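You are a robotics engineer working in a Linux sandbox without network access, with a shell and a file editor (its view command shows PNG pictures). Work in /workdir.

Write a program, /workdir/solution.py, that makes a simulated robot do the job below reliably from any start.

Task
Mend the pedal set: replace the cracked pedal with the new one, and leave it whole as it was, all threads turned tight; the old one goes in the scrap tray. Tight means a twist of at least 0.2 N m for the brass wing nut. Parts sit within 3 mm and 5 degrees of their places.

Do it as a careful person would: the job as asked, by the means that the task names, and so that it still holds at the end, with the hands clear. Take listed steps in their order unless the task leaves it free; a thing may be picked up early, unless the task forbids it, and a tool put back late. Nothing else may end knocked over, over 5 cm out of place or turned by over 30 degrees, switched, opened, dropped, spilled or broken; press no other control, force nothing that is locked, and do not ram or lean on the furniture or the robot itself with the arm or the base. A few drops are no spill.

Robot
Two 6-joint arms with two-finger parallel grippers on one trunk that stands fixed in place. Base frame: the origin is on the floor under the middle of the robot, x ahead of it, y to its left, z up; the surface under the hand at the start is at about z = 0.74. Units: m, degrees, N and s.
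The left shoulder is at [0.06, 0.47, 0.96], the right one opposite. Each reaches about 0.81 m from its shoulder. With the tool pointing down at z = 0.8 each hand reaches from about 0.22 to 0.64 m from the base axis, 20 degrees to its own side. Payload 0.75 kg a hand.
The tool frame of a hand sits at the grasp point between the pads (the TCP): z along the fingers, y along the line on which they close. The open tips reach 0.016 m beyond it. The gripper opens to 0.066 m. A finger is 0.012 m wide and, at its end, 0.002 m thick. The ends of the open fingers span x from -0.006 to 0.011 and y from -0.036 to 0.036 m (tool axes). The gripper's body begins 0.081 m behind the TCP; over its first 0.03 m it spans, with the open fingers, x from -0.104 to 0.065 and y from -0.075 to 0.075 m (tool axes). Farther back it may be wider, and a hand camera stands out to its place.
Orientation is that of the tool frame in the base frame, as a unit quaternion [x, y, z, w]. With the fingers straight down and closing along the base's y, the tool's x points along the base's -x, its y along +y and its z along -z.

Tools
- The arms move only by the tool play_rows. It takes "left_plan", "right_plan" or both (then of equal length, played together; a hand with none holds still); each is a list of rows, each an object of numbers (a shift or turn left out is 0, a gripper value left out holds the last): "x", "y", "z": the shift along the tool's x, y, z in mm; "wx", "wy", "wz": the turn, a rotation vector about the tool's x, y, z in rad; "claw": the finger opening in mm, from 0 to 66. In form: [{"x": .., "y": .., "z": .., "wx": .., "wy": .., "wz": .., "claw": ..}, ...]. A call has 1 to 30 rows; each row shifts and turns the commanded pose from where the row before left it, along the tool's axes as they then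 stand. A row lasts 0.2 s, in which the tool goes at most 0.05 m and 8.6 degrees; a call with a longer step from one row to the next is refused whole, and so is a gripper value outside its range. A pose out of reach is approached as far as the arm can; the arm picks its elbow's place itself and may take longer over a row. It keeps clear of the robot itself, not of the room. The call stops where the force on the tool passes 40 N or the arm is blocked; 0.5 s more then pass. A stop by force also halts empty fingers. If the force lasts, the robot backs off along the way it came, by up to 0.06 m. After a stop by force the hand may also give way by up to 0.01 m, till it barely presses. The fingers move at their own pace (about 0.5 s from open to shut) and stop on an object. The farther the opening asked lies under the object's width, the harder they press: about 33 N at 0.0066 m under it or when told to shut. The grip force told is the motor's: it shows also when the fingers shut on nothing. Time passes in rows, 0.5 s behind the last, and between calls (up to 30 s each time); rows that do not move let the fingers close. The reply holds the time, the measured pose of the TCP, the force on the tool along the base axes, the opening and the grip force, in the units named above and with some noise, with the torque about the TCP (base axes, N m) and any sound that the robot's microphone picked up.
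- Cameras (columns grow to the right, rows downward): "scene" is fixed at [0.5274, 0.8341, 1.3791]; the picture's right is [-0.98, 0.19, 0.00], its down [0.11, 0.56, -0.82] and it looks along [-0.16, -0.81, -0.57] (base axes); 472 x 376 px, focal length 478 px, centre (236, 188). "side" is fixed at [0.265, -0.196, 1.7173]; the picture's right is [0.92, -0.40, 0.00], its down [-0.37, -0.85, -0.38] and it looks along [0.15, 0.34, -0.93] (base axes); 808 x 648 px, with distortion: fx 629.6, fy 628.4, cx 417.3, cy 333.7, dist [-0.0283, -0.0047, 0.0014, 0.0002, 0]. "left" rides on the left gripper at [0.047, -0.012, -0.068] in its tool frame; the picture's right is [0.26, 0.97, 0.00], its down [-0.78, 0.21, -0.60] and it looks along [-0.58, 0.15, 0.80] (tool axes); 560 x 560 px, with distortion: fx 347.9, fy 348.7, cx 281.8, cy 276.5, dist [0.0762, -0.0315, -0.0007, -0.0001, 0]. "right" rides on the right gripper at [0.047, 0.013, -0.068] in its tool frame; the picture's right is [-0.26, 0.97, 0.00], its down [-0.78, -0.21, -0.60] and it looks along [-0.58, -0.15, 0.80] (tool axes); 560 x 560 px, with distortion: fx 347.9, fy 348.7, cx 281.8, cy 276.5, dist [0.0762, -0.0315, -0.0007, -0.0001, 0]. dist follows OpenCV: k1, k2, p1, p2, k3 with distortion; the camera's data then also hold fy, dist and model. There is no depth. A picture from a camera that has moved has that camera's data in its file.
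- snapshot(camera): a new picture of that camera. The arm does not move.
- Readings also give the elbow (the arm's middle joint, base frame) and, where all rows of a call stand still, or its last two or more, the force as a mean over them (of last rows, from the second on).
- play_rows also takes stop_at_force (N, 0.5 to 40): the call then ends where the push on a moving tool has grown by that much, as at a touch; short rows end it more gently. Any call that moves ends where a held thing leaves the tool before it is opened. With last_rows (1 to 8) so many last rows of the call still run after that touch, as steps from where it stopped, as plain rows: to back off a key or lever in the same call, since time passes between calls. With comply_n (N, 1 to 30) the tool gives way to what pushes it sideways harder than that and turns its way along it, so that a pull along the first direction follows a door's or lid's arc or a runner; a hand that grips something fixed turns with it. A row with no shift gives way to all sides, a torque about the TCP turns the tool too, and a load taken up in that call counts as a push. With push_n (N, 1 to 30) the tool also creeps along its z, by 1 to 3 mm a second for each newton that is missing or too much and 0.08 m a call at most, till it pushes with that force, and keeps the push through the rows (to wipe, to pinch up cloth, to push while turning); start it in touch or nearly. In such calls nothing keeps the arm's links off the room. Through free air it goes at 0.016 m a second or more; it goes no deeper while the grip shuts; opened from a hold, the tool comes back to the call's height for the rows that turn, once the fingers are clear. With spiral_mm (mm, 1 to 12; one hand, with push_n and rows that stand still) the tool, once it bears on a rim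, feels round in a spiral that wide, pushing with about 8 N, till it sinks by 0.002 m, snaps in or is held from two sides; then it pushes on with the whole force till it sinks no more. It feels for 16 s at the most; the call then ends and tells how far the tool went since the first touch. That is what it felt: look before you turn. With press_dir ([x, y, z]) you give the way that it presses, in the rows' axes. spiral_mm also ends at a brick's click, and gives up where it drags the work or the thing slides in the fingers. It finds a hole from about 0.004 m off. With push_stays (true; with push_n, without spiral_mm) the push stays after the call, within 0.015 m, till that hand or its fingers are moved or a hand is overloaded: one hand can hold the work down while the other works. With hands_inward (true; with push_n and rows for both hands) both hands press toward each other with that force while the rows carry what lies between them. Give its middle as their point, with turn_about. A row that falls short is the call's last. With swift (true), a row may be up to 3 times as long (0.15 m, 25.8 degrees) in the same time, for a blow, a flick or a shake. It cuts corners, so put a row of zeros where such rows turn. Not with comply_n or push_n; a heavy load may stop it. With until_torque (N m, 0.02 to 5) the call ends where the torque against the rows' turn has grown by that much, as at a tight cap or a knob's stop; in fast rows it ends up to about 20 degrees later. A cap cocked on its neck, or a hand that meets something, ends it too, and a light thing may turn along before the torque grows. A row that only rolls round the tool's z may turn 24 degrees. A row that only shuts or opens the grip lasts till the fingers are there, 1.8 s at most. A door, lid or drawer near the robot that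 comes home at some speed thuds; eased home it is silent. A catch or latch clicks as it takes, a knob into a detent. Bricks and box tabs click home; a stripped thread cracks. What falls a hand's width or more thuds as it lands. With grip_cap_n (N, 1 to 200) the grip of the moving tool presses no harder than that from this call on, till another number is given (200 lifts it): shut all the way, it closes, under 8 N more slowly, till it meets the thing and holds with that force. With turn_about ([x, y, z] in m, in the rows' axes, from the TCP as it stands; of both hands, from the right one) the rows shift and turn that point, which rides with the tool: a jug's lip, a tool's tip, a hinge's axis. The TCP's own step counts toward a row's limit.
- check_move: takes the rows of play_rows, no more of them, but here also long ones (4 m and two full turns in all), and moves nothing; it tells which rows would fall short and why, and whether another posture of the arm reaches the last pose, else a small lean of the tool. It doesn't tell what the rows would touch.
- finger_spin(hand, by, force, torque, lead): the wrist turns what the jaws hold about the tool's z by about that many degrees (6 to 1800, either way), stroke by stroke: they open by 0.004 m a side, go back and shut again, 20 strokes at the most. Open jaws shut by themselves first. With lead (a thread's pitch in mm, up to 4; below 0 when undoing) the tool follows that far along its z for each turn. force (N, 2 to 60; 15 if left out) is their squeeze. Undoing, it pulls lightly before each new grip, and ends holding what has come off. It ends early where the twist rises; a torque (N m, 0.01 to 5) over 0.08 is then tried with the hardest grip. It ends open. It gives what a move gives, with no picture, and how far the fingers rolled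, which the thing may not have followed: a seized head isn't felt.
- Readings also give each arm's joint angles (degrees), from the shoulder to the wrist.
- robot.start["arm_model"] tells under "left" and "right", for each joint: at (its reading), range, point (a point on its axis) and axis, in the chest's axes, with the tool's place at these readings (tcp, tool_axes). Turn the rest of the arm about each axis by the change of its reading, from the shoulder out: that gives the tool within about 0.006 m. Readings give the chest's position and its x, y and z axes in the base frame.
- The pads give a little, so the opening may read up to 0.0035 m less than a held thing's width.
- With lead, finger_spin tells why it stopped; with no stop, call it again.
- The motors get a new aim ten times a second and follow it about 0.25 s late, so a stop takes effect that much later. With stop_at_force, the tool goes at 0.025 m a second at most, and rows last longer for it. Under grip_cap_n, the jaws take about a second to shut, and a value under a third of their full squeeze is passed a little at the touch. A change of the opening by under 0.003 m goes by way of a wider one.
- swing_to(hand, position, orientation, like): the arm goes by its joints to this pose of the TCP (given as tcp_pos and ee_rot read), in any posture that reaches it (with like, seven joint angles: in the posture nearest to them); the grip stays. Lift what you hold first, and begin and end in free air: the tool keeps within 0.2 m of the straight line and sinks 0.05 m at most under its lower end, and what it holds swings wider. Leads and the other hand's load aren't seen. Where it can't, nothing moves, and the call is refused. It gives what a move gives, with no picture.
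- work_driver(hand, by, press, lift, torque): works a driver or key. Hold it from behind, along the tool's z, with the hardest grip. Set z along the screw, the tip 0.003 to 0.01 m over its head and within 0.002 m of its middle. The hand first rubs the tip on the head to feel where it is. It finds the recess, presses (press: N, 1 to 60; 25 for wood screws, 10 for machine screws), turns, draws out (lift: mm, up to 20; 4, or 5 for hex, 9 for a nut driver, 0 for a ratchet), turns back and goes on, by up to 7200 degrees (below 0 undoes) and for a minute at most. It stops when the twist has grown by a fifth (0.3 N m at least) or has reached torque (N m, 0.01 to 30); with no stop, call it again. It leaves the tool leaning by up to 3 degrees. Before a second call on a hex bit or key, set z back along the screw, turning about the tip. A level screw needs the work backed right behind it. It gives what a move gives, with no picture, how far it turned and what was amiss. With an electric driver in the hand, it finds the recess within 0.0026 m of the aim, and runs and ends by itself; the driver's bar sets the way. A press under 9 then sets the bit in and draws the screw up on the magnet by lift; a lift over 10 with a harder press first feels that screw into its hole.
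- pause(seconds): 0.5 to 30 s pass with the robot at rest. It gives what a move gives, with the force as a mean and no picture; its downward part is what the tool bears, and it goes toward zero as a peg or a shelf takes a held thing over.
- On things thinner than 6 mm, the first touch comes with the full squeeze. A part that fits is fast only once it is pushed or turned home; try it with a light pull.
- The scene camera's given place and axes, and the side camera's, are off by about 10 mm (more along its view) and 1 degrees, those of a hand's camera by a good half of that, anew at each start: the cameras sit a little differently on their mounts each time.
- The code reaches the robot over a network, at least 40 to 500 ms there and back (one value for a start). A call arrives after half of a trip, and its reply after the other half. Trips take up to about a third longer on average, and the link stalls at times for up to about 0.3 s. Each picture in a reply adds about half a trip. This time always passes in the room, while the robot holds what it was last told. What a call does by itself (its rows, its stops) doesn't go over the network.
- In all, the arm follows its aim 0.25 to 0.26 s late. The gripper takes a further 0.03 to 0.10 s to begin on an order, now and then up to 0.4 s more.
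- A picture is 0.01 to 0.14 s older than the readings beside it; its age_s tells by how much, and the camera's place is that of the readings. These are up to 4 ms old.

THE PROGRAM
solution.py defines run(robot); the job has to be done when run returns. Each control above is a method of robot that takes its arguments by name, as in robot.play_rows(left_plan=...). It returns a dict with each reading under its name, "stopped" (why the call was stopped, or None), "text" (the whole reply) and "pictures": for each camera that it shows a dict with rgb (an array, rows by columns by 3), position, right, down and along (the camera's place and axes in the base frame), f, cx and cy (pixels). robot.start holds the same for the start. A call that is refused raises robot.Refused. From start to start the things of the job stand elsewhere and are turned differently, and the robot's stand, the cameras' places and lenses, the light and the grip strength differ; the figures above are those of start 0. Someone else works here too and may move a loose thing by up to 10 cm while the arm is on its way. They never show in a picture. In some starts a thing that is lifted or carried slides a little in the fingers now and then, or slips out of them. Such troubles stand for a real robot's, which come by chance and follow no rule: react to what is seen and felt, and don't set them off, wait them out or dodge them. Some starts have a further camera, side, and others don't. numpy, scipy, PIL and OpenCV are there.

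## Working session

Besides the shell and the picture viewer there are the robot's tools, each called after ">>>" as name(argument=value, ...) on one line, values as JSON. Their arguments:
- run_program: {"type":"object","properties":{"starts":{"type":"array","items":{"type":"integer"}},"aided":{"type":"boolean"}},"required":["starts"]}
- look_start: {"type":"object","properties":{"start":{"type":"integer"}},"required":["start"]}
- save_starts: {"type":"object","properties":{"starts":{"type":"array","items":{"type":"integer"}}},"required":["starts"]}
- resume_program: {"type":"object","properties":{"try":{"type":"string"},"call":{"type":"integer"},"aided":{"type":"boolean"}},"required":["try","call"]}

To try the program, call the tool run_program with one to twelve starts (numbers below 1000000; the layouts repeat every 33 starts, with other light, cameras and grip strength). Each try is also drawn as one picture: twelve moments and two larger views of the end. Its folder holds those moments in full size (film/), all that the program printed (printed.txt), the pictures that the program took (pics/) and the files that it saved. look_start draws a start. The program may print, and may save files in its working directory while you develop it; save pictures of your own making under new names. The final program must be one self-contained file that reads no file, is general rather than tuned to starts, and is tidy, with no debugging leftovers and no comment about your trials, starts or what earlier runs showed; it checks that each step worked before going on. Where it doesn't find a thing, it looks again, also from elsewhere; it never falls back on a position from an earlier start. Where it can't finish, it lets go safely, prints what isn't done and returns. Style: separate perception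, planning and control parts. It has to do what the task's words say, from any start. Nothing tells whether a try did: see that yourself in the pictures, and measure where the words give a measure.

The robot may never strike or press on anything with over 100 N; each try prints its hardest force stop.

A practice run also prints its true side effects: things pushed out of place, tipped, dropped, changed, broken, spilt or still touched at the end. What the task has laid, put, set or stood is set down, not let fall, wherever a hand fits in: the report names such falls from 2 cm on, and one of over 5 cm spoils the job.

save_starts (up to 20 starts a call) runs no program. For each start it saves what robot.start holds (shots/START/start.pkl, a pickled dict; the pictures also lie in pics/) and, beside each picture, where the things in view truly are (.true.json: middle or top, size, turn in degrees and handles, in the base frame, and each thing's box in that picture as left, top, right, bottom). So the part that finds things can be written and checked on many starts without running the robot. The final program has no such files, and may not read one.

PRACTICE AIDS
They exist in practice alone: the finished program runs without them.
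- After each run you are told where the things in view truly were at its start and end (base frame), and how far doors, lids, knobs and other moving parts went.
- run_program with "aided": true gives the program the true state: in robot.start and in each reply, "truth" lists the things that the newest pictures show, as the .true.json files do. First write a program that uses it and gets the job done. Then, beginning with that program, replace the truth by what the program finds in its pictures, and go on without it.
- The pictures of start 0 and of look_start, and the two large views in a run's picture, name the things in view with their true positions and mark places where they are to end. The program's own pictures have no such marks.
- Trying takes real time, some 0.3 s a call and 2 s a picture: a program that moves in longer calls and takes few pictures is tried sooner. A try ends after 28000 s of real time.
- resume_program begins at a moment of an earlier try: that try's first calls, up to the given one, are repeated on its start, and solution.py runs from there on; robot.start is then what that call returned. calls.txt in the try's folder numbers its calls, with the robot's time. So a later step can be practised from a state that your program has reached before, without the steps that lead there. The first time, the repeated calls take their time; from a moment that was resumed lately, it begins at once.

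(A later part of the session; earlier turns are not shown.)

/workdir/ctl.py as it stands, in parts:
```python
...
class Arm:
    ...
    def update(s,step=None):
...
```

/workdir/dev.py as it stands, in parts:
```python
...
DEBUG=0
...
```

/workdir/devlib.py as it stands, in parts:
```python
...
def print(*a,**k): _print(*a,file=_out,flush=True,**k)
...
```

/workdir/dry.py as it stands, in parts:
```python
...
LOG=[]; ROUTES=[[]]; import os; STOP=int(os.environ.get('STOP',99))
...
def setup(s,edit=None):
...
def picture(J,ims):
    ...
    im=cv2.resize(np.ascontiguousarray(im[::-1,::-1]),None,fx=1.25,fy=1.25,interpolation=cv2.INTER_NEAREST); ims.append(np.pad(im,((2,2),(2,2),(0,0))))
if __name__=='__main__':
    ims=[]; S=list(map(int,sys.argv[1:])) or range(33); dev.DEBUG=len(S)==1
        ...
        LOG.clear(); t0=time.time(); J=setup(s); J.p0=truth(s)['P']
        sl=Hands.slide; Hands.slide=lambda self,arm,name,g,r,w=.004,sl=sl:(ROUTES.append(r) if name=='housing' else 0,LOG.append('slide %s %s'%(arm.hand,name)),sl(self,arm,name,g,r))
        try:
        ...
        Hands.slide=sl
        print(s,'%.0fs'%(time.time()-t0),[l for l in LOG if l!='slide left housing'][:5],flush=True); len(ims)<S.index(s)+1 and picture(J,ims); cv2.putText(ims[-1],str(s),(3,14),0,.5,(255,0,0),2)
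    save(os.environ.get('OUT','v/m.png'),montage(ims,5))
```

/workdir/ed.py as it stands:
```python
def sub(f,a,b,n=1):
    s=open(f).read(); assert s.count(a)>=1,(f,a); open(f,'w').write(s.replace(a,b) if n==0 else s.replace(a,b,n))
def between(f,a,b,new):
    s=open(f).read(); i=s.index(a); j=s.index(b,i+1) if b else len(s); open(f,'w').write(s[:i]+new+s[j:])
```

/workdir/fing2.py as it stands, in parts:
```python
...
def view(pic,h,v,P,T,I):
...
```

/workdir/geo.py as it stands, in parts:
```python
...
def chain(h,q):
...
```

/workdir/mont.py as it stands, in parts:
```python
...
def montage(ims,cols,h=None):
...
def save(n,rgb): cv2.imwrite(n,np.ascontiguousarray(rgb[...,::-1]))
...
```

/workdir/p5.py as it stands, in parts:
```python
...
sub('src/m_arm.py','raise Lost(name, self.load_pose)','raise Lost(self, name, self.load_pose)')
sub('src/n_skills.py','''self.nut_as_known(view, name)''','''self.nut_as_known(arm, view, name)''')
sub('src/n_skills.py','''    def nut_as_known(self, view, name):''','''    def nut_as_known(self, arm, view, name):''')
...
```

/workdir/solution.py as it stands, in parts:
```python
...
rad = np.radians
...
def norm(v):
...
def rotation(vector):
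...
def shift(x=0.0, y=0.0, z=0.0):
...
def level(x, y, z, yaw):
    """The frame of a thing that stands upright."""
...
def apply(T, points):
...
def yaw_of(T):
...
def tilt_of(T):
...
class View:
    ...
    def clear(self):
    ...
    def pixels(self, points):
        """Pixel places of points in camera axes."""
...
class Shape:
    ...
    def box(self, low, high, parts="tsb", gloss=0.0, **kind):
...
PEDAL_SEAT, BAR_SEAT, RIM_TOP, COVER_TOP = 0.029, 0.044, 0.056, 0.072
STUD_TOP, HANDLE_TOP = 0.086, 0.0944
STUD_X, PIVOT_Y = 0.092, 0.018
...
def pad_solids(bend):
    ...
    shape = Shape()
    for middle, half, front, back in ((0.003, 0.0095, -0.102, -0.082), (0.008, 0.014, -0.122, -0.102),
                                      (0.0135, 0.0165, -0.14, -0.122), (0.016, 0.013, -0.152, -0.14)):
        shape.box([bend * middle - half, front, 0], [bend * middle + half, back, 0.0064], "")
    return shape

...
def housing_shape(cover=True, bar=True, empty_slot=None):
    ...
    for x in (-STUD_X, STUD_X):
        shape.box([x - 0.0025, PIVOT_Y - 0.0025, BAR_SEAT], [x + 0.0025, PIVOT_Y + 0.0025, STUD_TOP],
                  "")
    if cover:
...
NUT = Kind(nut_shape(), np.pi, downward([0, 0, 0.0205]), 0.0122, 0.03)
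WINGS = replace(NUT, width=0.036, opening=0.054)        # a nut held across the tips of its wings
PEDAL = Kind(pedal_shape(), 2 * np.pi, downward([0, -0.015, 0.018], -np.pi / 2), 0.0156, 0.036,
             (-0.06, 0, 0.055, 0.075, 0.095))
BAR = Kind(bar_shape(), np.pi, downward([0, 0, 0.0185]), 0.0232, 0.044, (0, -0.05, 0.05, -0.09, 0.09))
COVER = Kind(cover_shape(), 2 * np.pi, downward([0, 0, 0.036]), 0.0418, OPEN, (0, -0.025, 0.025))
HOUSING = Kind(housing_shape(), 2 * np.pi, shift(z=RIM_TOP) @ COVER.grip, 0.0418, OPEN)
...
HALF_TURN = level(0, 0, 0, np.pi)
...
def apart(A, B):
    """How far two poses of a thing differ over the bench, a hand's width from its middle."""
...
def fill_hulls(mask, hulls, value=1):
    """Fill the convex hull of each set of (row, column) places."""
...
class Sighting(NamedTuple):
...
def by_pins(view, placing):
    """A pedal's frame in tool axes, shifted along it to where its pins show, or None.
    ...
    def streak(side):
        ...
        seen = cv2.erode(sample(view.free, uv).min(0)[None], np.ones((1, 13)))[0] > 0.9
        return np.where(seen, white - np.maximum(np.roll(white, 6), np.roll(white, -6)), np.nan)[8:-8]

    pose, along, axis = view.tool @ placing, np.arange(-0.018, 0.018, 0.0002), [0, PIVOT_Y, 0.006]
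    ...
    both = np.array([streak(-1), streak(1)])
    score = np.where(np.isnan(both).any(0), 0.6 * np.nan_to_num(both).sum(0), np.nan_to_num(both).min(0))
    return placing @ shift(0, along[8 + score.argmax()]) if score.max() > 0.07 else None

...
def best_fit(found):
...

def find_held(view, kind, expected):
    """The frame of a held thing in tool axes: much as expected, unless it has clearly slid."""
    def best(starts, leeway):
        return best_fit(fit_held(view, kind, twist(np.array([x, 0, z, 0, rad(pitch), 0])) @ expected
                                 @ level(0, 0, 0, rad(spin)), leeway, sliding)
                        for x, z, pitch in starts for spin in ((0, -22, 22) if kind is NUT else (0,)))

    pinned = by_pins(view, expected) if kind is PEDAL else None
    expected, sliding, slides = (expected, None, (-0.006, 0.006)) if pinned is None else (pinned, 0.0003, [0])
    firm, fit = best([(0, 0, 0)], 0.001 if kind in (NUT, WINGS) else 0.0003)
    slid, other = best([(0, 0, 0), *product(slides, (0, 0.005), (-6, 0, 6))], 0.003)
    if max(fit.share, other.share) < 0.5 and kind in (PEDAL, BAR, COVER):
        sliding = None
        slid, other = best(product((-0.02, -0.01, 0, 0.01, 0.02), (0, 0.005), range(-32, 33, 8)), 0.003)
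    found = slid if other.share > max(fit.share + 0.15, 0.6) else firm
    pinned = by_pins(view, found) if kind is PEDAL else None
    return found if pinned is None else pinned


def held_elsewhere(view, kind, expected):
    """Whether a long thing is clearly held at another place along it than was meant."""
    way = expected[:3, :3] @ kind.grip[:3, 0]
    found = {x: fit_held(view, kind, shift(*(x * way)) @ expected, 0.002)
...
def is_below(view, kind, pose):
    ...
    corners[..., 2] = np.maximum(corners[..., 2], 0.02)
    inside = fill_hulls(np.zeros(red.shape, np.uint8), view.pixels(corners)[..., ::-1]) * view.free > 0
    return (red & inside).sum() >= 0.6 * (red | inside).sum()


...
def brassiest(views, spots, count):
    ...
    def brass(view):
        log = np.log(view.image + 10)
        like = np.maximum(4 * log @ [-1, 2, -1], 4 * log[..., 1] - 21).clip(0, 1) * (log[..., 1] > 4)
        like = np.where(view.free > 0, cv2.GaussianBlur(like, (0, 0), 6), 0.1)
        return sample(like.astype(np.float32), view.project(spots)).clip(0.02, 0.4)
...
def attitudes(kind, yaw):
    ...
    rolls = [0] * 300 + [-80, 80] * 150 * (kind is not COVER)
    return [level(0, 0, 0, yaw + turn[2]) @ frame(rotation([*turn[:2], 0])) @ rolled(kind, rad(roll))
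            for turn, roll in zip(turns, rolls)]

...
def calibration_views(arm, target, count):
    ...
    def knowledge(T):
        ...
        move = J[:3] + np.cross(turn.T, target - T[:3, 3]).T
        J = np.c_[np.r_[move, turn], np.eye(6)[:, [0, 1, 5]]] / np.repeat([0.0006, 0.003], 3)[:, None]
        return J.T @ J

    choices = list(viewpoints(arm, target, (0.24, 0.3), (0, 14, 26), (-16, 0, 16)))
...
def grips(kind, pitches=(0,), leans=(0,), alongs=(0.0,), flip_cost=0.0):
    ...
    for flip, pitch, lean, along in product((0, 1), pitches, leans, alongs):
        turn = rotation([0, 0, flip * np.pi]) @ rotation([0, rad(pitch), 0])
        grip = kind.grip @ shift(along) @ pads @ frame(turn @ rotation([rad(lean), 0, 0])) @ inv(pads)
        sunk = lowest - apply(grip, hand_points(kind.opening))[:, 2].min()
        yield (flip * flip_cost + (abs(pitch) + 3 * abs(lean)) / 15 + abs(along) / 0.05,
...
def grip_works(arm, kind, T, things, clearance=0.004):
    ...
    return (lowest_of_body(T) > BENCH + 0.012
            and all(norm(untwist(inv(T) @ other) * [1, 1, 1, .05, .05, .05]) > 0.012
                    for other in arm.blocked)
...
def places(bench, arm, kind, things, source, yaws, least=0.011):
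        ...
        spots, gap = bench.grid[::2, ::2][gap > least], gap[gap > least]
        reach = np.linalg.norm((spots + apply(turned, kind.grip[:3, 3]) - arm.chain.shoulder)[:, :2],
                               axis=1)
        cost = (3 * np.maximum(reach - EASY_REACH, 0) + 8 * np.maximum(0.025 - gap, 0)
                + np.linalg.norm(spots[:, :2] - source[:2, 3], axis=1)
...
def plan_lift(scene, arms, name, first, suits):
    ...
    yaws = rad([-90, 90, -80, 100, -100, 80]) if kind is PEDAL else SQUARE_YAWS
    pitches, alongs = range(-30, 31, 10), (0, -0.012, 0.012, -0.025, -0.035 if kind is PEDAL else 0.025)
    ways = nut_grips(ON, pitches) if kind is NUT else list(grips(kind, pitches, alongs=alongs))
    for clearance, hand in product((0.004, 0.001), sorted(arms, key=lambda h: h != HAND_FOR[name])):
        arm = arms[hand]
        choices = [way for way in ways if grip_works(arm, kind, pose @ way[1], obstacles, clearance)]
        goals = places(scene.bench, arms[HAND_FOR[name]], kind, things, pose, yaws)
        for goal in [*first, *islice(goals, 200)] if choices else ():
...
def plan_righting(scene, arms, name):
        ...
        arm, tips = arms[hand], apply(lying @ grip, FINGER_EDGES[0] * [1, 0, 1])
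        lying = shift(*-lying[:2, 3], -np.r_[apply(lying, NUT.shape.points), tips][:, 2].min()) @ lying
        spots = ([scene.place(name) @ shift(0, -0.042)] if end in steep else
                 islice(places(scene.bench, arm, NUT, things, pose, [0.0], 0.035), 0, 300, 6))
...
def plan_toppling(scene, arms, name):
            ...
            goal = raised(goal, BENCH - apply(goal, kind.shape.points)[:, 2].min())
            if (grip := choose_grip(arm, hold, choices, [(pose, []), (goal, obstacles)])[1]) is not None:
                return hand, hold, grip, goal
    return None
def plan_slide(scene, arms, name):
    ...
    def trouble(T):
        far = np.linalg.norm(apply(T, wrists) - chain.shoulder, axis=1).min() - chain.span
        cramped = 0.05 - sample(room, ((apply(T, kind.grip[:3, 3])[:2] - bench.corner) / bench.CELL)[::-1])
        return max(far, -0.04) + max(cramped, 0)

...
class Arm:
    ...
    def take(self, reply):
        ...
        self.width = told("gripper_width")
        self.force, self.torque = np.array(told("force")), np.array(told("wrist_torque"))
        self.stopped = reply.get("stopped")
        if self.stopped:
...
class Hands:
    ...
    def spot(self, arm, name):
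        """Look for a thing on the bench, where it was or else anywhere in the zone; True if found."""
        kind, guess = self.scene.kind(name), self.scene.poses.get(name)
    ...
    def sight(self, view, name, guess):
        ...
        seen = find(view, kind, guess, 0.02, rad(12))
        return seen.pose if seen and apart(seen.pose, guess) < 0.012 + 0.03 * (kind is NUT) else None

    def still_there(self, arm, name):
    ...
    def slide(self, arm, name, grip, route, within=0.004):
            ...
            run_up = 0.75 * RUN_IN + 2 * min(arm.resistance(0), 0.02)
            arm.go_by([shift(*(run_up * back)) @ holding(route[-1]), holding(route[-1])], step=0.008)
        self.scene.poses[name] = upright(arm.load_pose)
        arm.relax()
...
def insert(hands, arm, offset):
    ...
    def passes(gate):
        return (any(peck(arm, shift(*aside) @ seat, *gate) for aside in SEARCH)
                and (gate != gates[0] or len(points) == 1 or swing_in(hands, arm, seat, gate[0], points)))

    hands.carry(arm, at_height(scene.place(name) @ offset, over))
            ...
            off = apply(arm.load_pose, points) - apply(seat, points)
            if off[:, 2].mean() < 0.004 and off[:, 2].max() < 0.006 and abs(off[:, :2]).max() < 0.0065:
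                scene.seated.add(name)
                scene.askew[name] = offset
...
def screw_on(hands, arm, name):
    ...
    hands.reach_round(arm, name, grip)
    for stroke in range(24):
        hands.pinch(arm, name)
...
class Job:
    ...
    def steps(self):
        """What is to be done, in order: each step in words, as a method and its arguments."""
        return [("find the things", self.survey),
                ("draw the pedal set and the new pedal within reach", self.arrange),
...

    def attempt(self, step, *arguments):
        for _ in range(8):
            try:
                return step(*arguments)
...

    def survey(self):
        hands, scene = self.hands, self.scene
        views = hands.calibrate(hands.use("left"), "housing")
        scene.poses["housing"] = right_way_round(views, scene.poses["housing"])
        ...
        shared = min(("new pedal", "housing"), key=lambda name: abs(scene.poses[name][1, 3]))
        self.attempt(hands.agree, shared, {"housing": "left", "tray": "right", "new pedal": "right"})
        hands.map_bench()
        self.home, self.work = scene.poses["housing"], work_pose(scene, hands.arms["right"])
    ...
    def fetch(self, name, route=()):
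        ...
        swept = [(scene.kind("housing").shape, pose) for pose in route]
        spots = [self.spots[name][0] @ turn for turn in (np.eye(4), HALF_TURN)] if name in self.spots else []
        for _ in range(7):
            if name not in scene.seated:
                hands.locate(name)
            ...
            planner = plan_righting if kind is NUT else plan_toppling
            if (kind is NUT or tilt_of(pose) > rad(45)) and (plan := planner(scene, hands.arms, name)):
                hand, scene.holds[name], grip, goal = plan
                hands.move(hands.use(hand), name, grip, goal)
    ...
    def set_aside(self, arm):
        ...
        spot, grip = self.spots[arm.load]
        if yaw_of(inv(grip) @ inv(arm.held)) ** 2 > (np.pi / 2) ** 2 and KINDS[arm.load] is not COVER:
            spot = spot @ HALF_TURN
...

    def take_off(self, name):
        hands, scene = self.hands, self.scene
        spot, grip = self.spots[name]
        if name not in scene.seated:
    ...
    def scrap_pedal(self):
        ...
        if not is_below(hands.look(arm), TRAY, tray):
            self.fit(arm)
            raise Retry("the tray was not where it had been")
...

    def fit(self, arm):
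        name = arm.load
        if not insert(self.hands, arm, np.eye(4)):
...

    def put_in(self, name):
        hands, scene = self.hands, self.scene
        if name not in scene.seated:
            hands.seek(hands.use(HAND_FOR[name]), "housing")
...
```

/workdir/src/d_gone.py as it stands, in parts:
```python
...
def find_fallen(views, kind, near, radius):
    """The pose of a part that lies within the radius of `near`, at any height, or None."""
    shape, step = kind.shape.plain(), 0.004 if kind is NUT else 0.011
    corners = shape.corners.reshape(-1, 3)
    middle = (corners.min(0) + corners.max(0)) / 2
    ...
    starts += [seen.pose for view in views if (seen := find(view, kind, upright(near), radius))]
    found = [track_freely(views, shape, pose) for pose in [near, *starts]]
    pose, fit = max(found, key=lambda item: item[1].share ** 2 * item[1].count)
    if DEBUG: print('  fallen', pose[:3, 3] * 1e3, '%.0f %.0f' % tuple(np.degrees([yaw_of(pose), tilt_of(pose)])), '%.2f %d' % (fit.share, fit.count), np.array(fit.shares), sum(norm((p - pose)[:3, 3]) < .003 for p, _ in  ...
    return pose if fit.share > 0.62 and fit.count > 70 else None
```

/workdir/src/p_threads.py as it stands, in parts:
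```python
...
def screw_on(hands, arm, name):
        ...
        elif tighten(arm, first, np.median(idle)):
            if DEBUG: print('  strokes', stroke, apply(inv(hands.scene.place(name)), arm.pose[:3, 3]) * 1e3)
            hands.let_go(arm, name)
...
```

```bash
cd /workdir && python3 - <<'EOF'
from ed import *
c,d,g,h,m,n,o,p,r=['src/'+x+'.py' for x in 'c_models d_finding d_gone h_planning m_arm n_skills o_fitting p_threads r_job'.split()]
sub(c,'''    for middle, half, front, back in ((0.003, 0.0095, -0.102, -0.082), (0.008, 0.014, -0.122, -0.102),
                                      (0.0135, 0.0165, -0.14, -0.122), (0.016, 0.013, -0.152, -0.14)):
''','''    for middle, half, front, back in (
            (0.003, 0.0095, -0.102, -0.082), (0.008, 0.014, -0.122, -0.102),
            (0.0135, 0.0165, -0.14, -0.122), (0.016, 0.013, -0.152, -0.14)):
''')
sub(c,'''        shape.box([x - 0.0025, PIVOT_Y - 0.0025, BAR_SEAT], [x + 0.0025, PIVOT_Y + 0.0025, STUD_TOP],
                  "")''','''        shape.box([x - 0.0025, PIVOT_Y - 0.0025, BAR_SEAT],
                  [x + 0.0025, PIVOT_Y + 0.0025, STUD_TOP], "")''')
sub(c,'0.0232, 0.044, (0, -0.05, 0.05, -0.09, 0.09))','0.0232, 0.044,\n           (0, -0.05, 0.05, -0.09, 0.09))')
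sub(d,'''        return np.where(seen, white - np.maximum(np.roll(white, 6), np.roll(white, -6)), np.nan)[8:-8]
''','''        beside = np.maximum(np.roll(white, 6), np.roll(white, -6))
        return np.where(seen, white - beside, np.nan)[8:-8]
''')
sub(d,'''    score = np.where(np.isnan(both).any(0), 0.6 * np.nan_to_num(both).sum(0), np.nan_to_num(both).min(0))
''','''    one_hidden, both = np.isnan(both).any(0), np.nan_to_num(both)
    score = np.where(one_hidden, 0.6 * both.sum(0), both.min(0))
''')
between(d,'def find_held(','def held_elsewhere','''def find_held(view, kind, expected):
    """The frame of a held thing in tool axes: much as expected, unless it has clearly slid."""
    def best(starts, leeway):
        return best_fit(fit_held(view, kind, twist(np.array([x, 0, z, 0, rad(pitch), 0])) @ expected
                                 @ level(0, 0, 0, rad(spin)), leeway, sliding)
                        for (x, z, pitch), spin in product(starts, spins))

    spins, sliding, slides = (0, -22, 22) if kind is NUT else (0,), None, (-0.006, 0.006)
    if kind is PEDAL and (pinned := by_pins(view, expected)) is not None:
        expected, sliding, slides = pinned, 0.0003, (0,)
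    firm, fit = best([(0, 0, 0)], 0.001 if kind in (NUT, WINGS) else 0.0003)
    slid, other = best([(0, 0, 0), *product(slides, (0, 0.005), (-6, 0, 6))], 0.003)
    if max(fit.share, other.share) < 0.5 and kind in (PEDAL, BAR, COVER):
        sliding, slides = None, (-0.02, -0.01, 0, 0.01, 0.02)
        slid, other = best(product(slides, (0, 0.005), range(-32, 33, 8)), 0.003)
    if DEBUG: print('  held firm %.2f %d' % (fit.share, fit.count), untwist(firm @ inv(expected)) * 1e3, 'slid %.2f %d' % (other.share, other.count), untwist(slid @ inv(expected)) * 1e3, 'SLID' * (other.share > fit.share + 0.15))
    found = slid if other.share > max(fit.share + 0.15, 0.6) else firm
    pinned = by_pins(view, found) if kind is PEDAL else None
    return found if pinned is None else pinned


''')
sub(d,'''    inside = fill_hulls(np.zeros(red.shape, np.uint8), view.pixels(corners)[..., ::-1]) * view.free > 0
''','''    inside = fill_hulls(np.zeros(red.shape, np.uint8), view.pixels(corners)[..., ::-1])
    inside = inside * view.free > 0
''')
sub(g,'''        like = np.maximum(4 * log @ [-1, 2, -1], 4 * log[..., 1] - 21).clip(0, 1) * (log[..., 1] > 4)
''','''        yellow, glint = 4 * log @ [-1, 2, -1], 4 * log[..., 1] - 21
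        like = np.maximum(yellow, glint).clip(0, 1) * (log[..., 1] > 4)
''')
sub(g,'''    return [level(0, 0, 0, yaw + turn[2]) @ frame(rotation([*turn[:2], 0])) @ rolled(kind, rad(roll))
            for turn, roll in zip(turns, rolls)]''','''    return [level(0, 0, 0, yaw + turn[2]) @ frame(rotation([*turn[:2], 0])) @ rolled(kind, roll)
            for turn, roll in zip(turns, rad(rolls))]''')
sub(h,'''        J = np.c_[np.r_[move, turn], np.eye(6)[:, [0, 1, 5]]] / np.repeat([0.0006, 0.003], 3)[:, None]
''','''        J = np.c_[np.r_[move, turn], np.eye(6)[:, [0, 1, 5]]]
        J /= np.repeat([0.0006, 0.003], 3)[:, None]
''')
sub(h,'''        turn = rotation([0, 0, flip * np.pi]) @ rotation([0, rad(pitch), 0])
        grip = kind.grip @ shift(along) @ pads @ frame(turn @ rotation([rad(lean), 0, 0])) @ inv(pads)
''','''        turn = Rotation.from_euler("ZYX", [180 * flip, pitch, lean], degrees=True).as_matrix()
        grip = kind.grip @ shift(along) @ pads @ frame(turn) @ inv(pads)
''')
sub(h,'''        reach = np.linalg.norm((spots + apply(turned, kind.grip[:3, 3]) - arm.chain.shoulder)[:, :2],
                               axis=1)
''','''        held_at = spots + apply(turned, kind.grip[:3, 3])
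        reach = np.linalg.norm((held_at - arm.chain.shoulder)[:, :2], axis=1)
''')
sub(h,'''    pitches, alongs = range(-30, 31, 10), (0, -0.012, 0.012, -0.025, -0.035 if kind is PEDAL else 0.025)
''','''    pitches = range(-30, 31, 10)
    alongs = (0, -0.012, 0.012, -0.025, -0.035 if kind is PEDAL else 0.025)
''')
sub(h,'''        choices = [way for way in ways if grip_works(arm, kind, pose @ way[1], obstacles, clearance)]
''','''        choices = [(cost, grip) for cost, grip in ways
                   if grip_works(arm, kind, pose @ grip, obstacles, clearance)]
''')
sub(h,'''        lying = shift(*-lying[:2, 3], -np.r_[apply(lying, NUT.shape.points), tips][:, 2].min()) @ lying
''','''        lowest = np.r_[apply(lying, NUT.shape.points), tips][:, 2].min()
        lying = shift(*-lying[:2, 3], -lowest) @ lying
''')
sub(h,'''            if (grip := choose_grip(arm, hold, choices, [(pose, []), (goal, obstacles)])[1]) is not None:
''','''            _, grip = choose_grip(arm, hold, choices, [(pose, []), (goal, obstacles)])
            if grip is not None:
''')
sub(h,'''        cramped = 0.05 - sample(room, ((apply(T, kind.grip[:3, 3])[:2] - bench.corner) / bench.CELL)[::-1])
''','''        cell = (apply(T, kind.grip[:3, 3])[:2] - bench.corner) / bench.CELL
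        cramped = 0.05 - sample(room, cell[::-1])
''')
sub(h,'[1, 1, 1, .05, .05, .05]','np.repeat([1, 0.05], 3)')
sub(n,'"""Look for a thing on the bench, where it was or else anywhere in the zone; True if found."""','"""Look for a thing where it was, or else anywhere in the zone; True if found."""')
sub(n,'''        return seen.pose if seen and apart(seen.pose, guess) < 0.012 + 0.03 * (kind is NUT) else None
''','''        leeway = 0.042 if kind is NUT else 0.012
        return seen.pose if seen and apart(seen.pose, guess) < leeway else None
''')
sub(n,'''            arm.go_by([shift(*(run_up * back)) @ holding(route[-1]), holding(route[-1])], step=0.008)
''','''            end = holding(route[-1])
            arm.go_by([shift(*(run_up * back)) @ end, end], step=0.008)
''')
sub(o,'''        return (any(peck(arm, shift(*aside) @ seat, *gate) for aside in SEARCH)
                and (gate != gates[0] or len(points) == 1 or swing_in(hands, arm, seat, gate[0], points)))
''','''        if not any(peck(arm, shift(*aside) @ seat, *gate) for aside in SEARCH):
            return False
        return gate != gates[0] or len(points) == 1 or swing_in(hands, arm, seat, gate[0], points)
''')
sub(o,'''            if off[:, 2].mean() < 0.004 and off[:, 2].max() < 0.006 and abs(off[:, :2]).max() < 0.0065:
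''','''            above, beside = off[:, 2], abs(off[:, :2])
            if above.mean() < 0.004 and above.max() < 0.006 and beside.max() < 0.0065:
''')
between(r,'        return [("find the things"','    def attempt','''        nuts = ("left nut", "right nut")
        return [("find the things", self.survey),
                ("draw the pedal set and the new pedal within reach", self.arrange),
                ("find room for the parts", self.choose_spots),
                *((f"take off the {name}", self.take_off, name)
                  for name in (*nuts, "cover", "bar")),
                ("put the cracked pedal in the scrap tray", self.scrap_pedal),
                *((f"put in the {name}", self.put_in, name)
                  for name in ("new pedal", "bar", "cover")),
                *((f"screw on the {name}", self.fasten, name) for name in nuts),
                ("slide the pedal set back to where it stood", self.restore)]

''')
sub(r,'''        self.attempt(hands.agree, shared, {"housing": "left", "tray": "right", "new pedal": "right"})
''','''        seen_by = {"housing": "left", "tray": "right", "new pedal": "right"}
        self.attempt(hands.agree, shared, seen_by)
''')
sub(r,'''        spots = [self.spots[name][0] @ turn for turn in (np.eye(4), HALF_TURN)] if name in self.spots else []
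''','''        spots = [self.spots[name][0] @ turn for turn in (np.eye(4), HALF_TURN)
                 if name in self.spots]
''')
sub(r,'''            if (kind is NUT or tilt_of(pose) > rad(45)) and (plan := planner(scene, hands.arms, name)):
''','''            overturned = kind is NUT or tilt_of(pose) > rad(45)
            if overturned and (plan := planner(scene, hands.arms, name)):
''')
sub(r,'''        if yaw_of(inv(grip) @ inv(arm.held)) ** 2 > (np.pi / 2) ** 2 and KINDS[arm.load] is not COVER:''','''        if abs(yaw_of(inv(arm.held @ grip))) > np.pi / 2 and KINDS[arm.load] is not COVER:''')
sub(m,'''        self.force, self.torque = np.array(told("force")), np.array(told("wrist_torque"))
''','''        self.torque = np.array(told("wrist_torque"))
        if DEBUG: self.force = np.array(told("force"))
''')
sub(p,'for stroke in range(24):','for _ in range(24):'); sub(p,"'  strokes', stroke,","'  strokes', _,")
sub(r,'''    def attempt(self, step, *arguments):
''','''    def attempt(self, step, *arguments):
        """Do a step, and where it goes wrong in a way that can be mended, look and do it again."""
''')
sub(r,'''    def survey(self):
''','''    def survey(self):
        """Find the things, and learn from them how the cameras and the joints truly sit."""
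''')
sub(r,'''    def take_off(self, name):
''','''    def take_off(self, name):
        """Take a part off the housing, or from where it fell, and lay it on its spot."""
''')
sub(r,'''    def fit(self, arm):
''','''    def put_back(self, arm):
'''); sub(r,'self.fit(arm)','self.put_back(arm)')
sub(r,'''    def put_in(self, name):
''','''    def put_in(self, name):
        """Take a part from the bench and seat it in the housing."""
''')
EOF
python3 final.py; awk 'length>100{print NR": "$0}' solution.py | cut -c1-125; grep -n "^def load\|^def truth" -A8 t17.py vis.py dev.py xlib.py 2>/dev/null | head -40; head -12 dev.py; cat t51.py
```

```text
unused ['_', 'run']
2678 lines; >100: 0 max 100
t17.py:3:def truth(s):
t17.py-4-    th={}
t17.py-5-    for f in glob.glob(f'shots/{s}/pics/*.true.json'):
t17.py-6-        for t in json.load(open(f))['things']: th[t['name']]=t
t17.py-7-    o={}
t17.py-8-    t=th.get('housing cover'); o['H']=level(*t['centre'][:2],.74,rad(t['yaw']))
t17.py-9-    t=th['new pedal']; o['P']=level(*t['centre'][:2],.74,rad(t['yaw']))@shift(-.0065,.03)
t17.py-10-    t=th['brass scrap']; o['T']=level(*t['top'][:2],.74,rad(t['yaw']+90))
t17.py-11-    return o
--
dev.py:15:def truthT(truth,name='housing cover'):
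dev.py-16-    t=[t for t in truth if t['name']==name][0]; return level(*t['centre'][:2],.74,rad(t['yaw']))
dev.py-17-def views(run,idx=None):
dev.py-18-    L=getlog(run); out=[]
dev.py-19-    for i in (idx if idx is not None else range(len(L))):
dev.py-20-        e=L[i]; V=View(e['pic']); V.e=e
dev.py-21-        if 'tool' in e: V.tool=e['tool']; V.joints=e['joints']; V.width=e['width']; V.pose=e['tool']@e['mount']; V.mount=e['mount']; hide_fingers(V,e['mount'],e['width'])
dev.py-22-        out.append(V)
dev.py-23-    return out
import build,pickle,glob,json
DEBUG=0
exec(compile(build.source(),'src','exec'))
from mont import load,montage,save
from vl import getlog,gam
np.set_printoptions(precision=3,suppress=True,linewidth=200)
def chain_of(st,h): return Chain(st['arm_model'][h],frame(np.array(st['chest axes']).T,st['chest position']))
def draw(V,S,T,im=None,z=1,col=(0,255,0),org=(0,0),nrm=0):
    if im is None: im=cv2.resize(gam(V.rgb),None,fx=z,fy=z,interpolation=cv2.INTER_CUBIC)
    P,uv,n,t=S.outline(V,T); f=lambda a:tuple(np.round(((a-org+.5)*z-.5)*8).astype(int).tolist())
    for a,b in zip(uv,n):
        cv2.circle(im,f(a),8,col,-1,cv2.LINE_AA,3)
from dev import *
import dev,time
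dev.DEBUG=1
J=state('runs/038_start27/state_drop679.pkl'); S=J.scene; arm,name,last=J.lost
L=getlog('38:27'); idx=[i for i,e in enumerate(L) if e['n']>679][1:4]; V=views('38:27',idx)
for v in V:
    v.front=S.bench.front
    for t in S.twins(name): hide(v,PEDAL.shape,t)
t=time.time(); P=find_fallen(V,PEDAL,last,.12); print(time.time()-t, np.degrees(yaw_of(last)))
S.note_fallen(name,P); t=time.time(); p=plan_toppling(S,J.hands.arms,name); print(time.time()-t,p and (p[0],p[2][:3,3],p[3][:3,3],np.degrees([tilt_of(P@p[2]),tilt_of(p[3]@p[2]),yaw_of(p[3])])))
save('v/m.png',montage([draw(v,PEDAL.shape,inv(v.pose)@P) for v in V],3))
```

```bash
cd /workdir && python3 - <<'EOF'
from ed import *
g,n='src/d_gone.py','src/n_skills.py'
sub(g,'''    found = [track_freely(views, shape, pose) for pose in [near, *starts]]
    pose, fit = max(found, key=lambda item: item[1].share ** 2 * item[1].count)
''','''    pose, fit = best_of([near, *starts])
    if kind is not NUT:
        pose, fit = best_of(pose @ shift(*(x * kind.grip[:3, 0])) for x in 0.01 * np.arange(-5, 6))
''')
sub(g,'''    shape, step = kind.shape.plain(), 0.004 if kind is NUT else 0.011
''','''    def best_of(poses):
        return max((track_freely(views, shape, pose) for pose in poses),
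                   key=lambda found: found[1].share ** 2 * found[1].count)

    shape, step = kind.shape.plain(), 0.004 if kind is NUT else 0.011
''')
s=open(g).read(); i=s.index(", sum(norm((p - pose)"); j=s.index("\n",i); open(g,'w').write(s[:i]+')'+s[j:])
EOF
python3 t51.py
```

```text
  fallen [361.082 -39.953 802.444] 82 91 0.82 228 [0.851 0.923 0.681]
29.752213954925537 172.82949778181384
0.5788791179656982 ('right', array([-0.012, -0.015,  0.006]), array([ 0.367, -0.105,  0.766]), array([167.342, 147.   ,  90.   ]))
```

View /workdir/v/m.png

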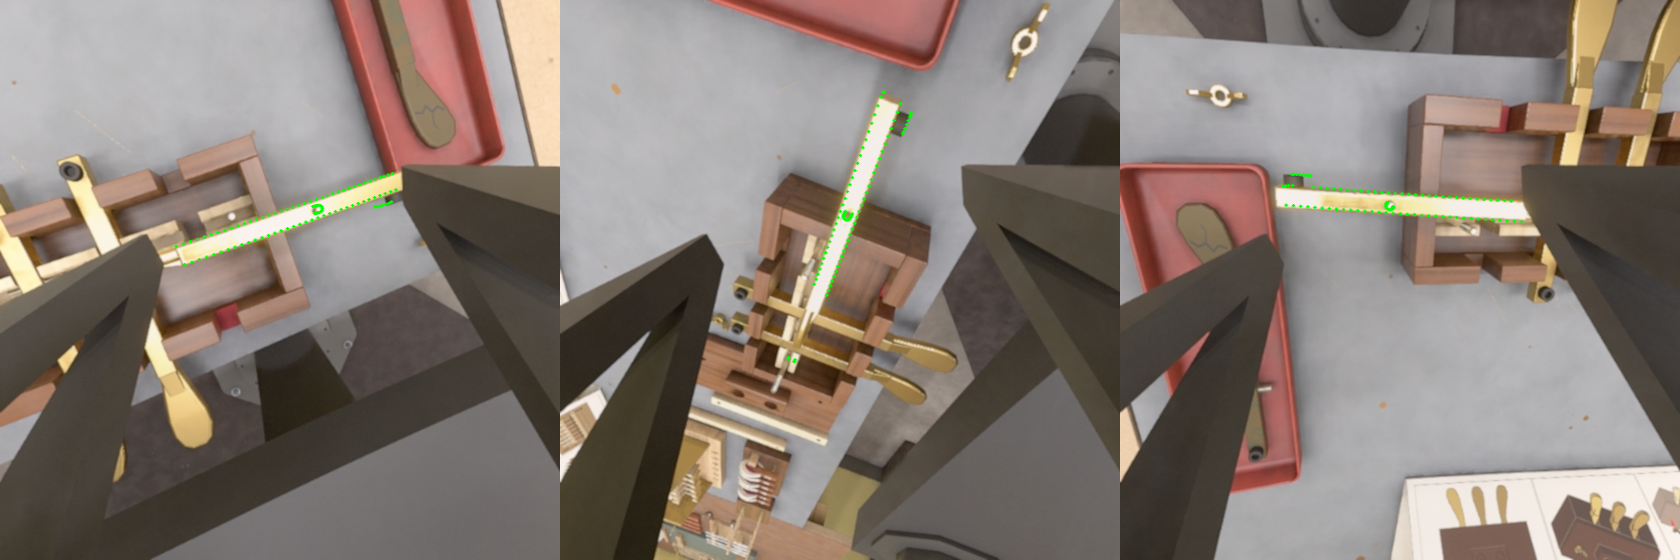

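```bash
cd /workdir && cat > dry2.py <<'EOF'
from dry import *
import dry
TR={s:truth(s) for s in range(33)}
def origin(s):
    T=TR[s]['T']; return np.array([T[0,3],round((T[1,3]+.002)/.05)*.05-.002,0])
OK=[s for s in range(33) if s not in(8,31)]
def make(seed):
    r=np.random.default_rng(seed); B=BenchMap(0)
    while True:
        s,a,b=r.choice(OK,3); P={'tray':TR[s]['T']}
        for n,k,src in(('housing','H',a),('new pedal','P',b)):
            T=TR[src][k]; d=origin(s)-origin(src); P[n]=shift(*d)@shift(*r.uniform(-.02,.02,2))@T@level(0,0,0,rad(r.uniform(-12,12)))
        pts={n:apply(T,KINDS[n].shape.corners).reshape(-1,3) for n,T in P.items()}
        if min(pts[n][:,0].min() for n in('housing','new pedal'))<origin(s)[0]-.215 or max(p[:,0].max() for p in pts.values())>.70: continue
        if not(.41<P['housing'][0,3]<.55 and .0<P['housing'][1,3]<.3) or pts['housing'][:,1].max()>origin(s)[1]+.67: continue
        th=lambda n:[(KINDS[n].shape,P[n])]
        if min(B.distance_from(th(m))[B.footprint(th(n))>0].min(initial=1) for m,n in(('housing','new pedal'),('tray','new pedal'),('housing','tray')))>.02: return s,P
if __name__=='__main__':
    ims=[]; S=range(int(sys.argv[1]),int(sys.argv[2])); dev.DEBUG=len(S)==1
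    for seed in S:
        s,Q=make(seed); LOG.clear(); t0=time.time(); J=setup(s,lambda P:P.update(Q)); J.p0=Q['new pedal']; k=0
        sl=Hands.slide; Hands.slide=lambda self,arm,name,g,r,w=.004,sl=sl:(ROUTES.append(r) if name=='housing' else 0,LOG.append('slide %s %s'%(arm.hand,name)),sl(self,arm,name,g,r))
        try:
            for k,(w,f,*a) in enumerate(J.steps()): J.attempt(f,*a)
        except Exception as e:
            LOG.append('STUCK %d %r'%(k,e))
            if J.home is not None: picture(J,ims); cv2.putText(ims[-1],str(seed),(3,14),0,.5,(255,0,0),2); save('v/dry2.png',montage(ims,5))
        Hands.slide=sl
        print(seed,s,'%.0fs'%(time.time()-t0),[l for l in LOG if l!='slide left housing'][:5],*('%s %.3f %.3f %.0f'%(n[0],*Q[n][:2,3],np.degrees(yaw_of(Q[n]))) for n in('housing','new pedal','tray')),flush=True)
EOF
timeout 100 python3 dry2.py 0 2 | tail -5; (OMP_NUM_THREADS=1 nohup nice -n 19 python3 dry2.py 2 100 > dry2.out 2>&1 &); python3 final.py; cp solution.py final_v1.py
```

```text
0 9 13s [] h 0.537 0.230 -135 n 0.468 -0.075 107 t 0.427 -0.202 0
1 15 12s [] h 0.502 0.224 -69 n 0.547 -0.039 9 t 0.427 -0.302 0
unused ['_', 'run']
2683 lines; >100: 0 max 100
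```

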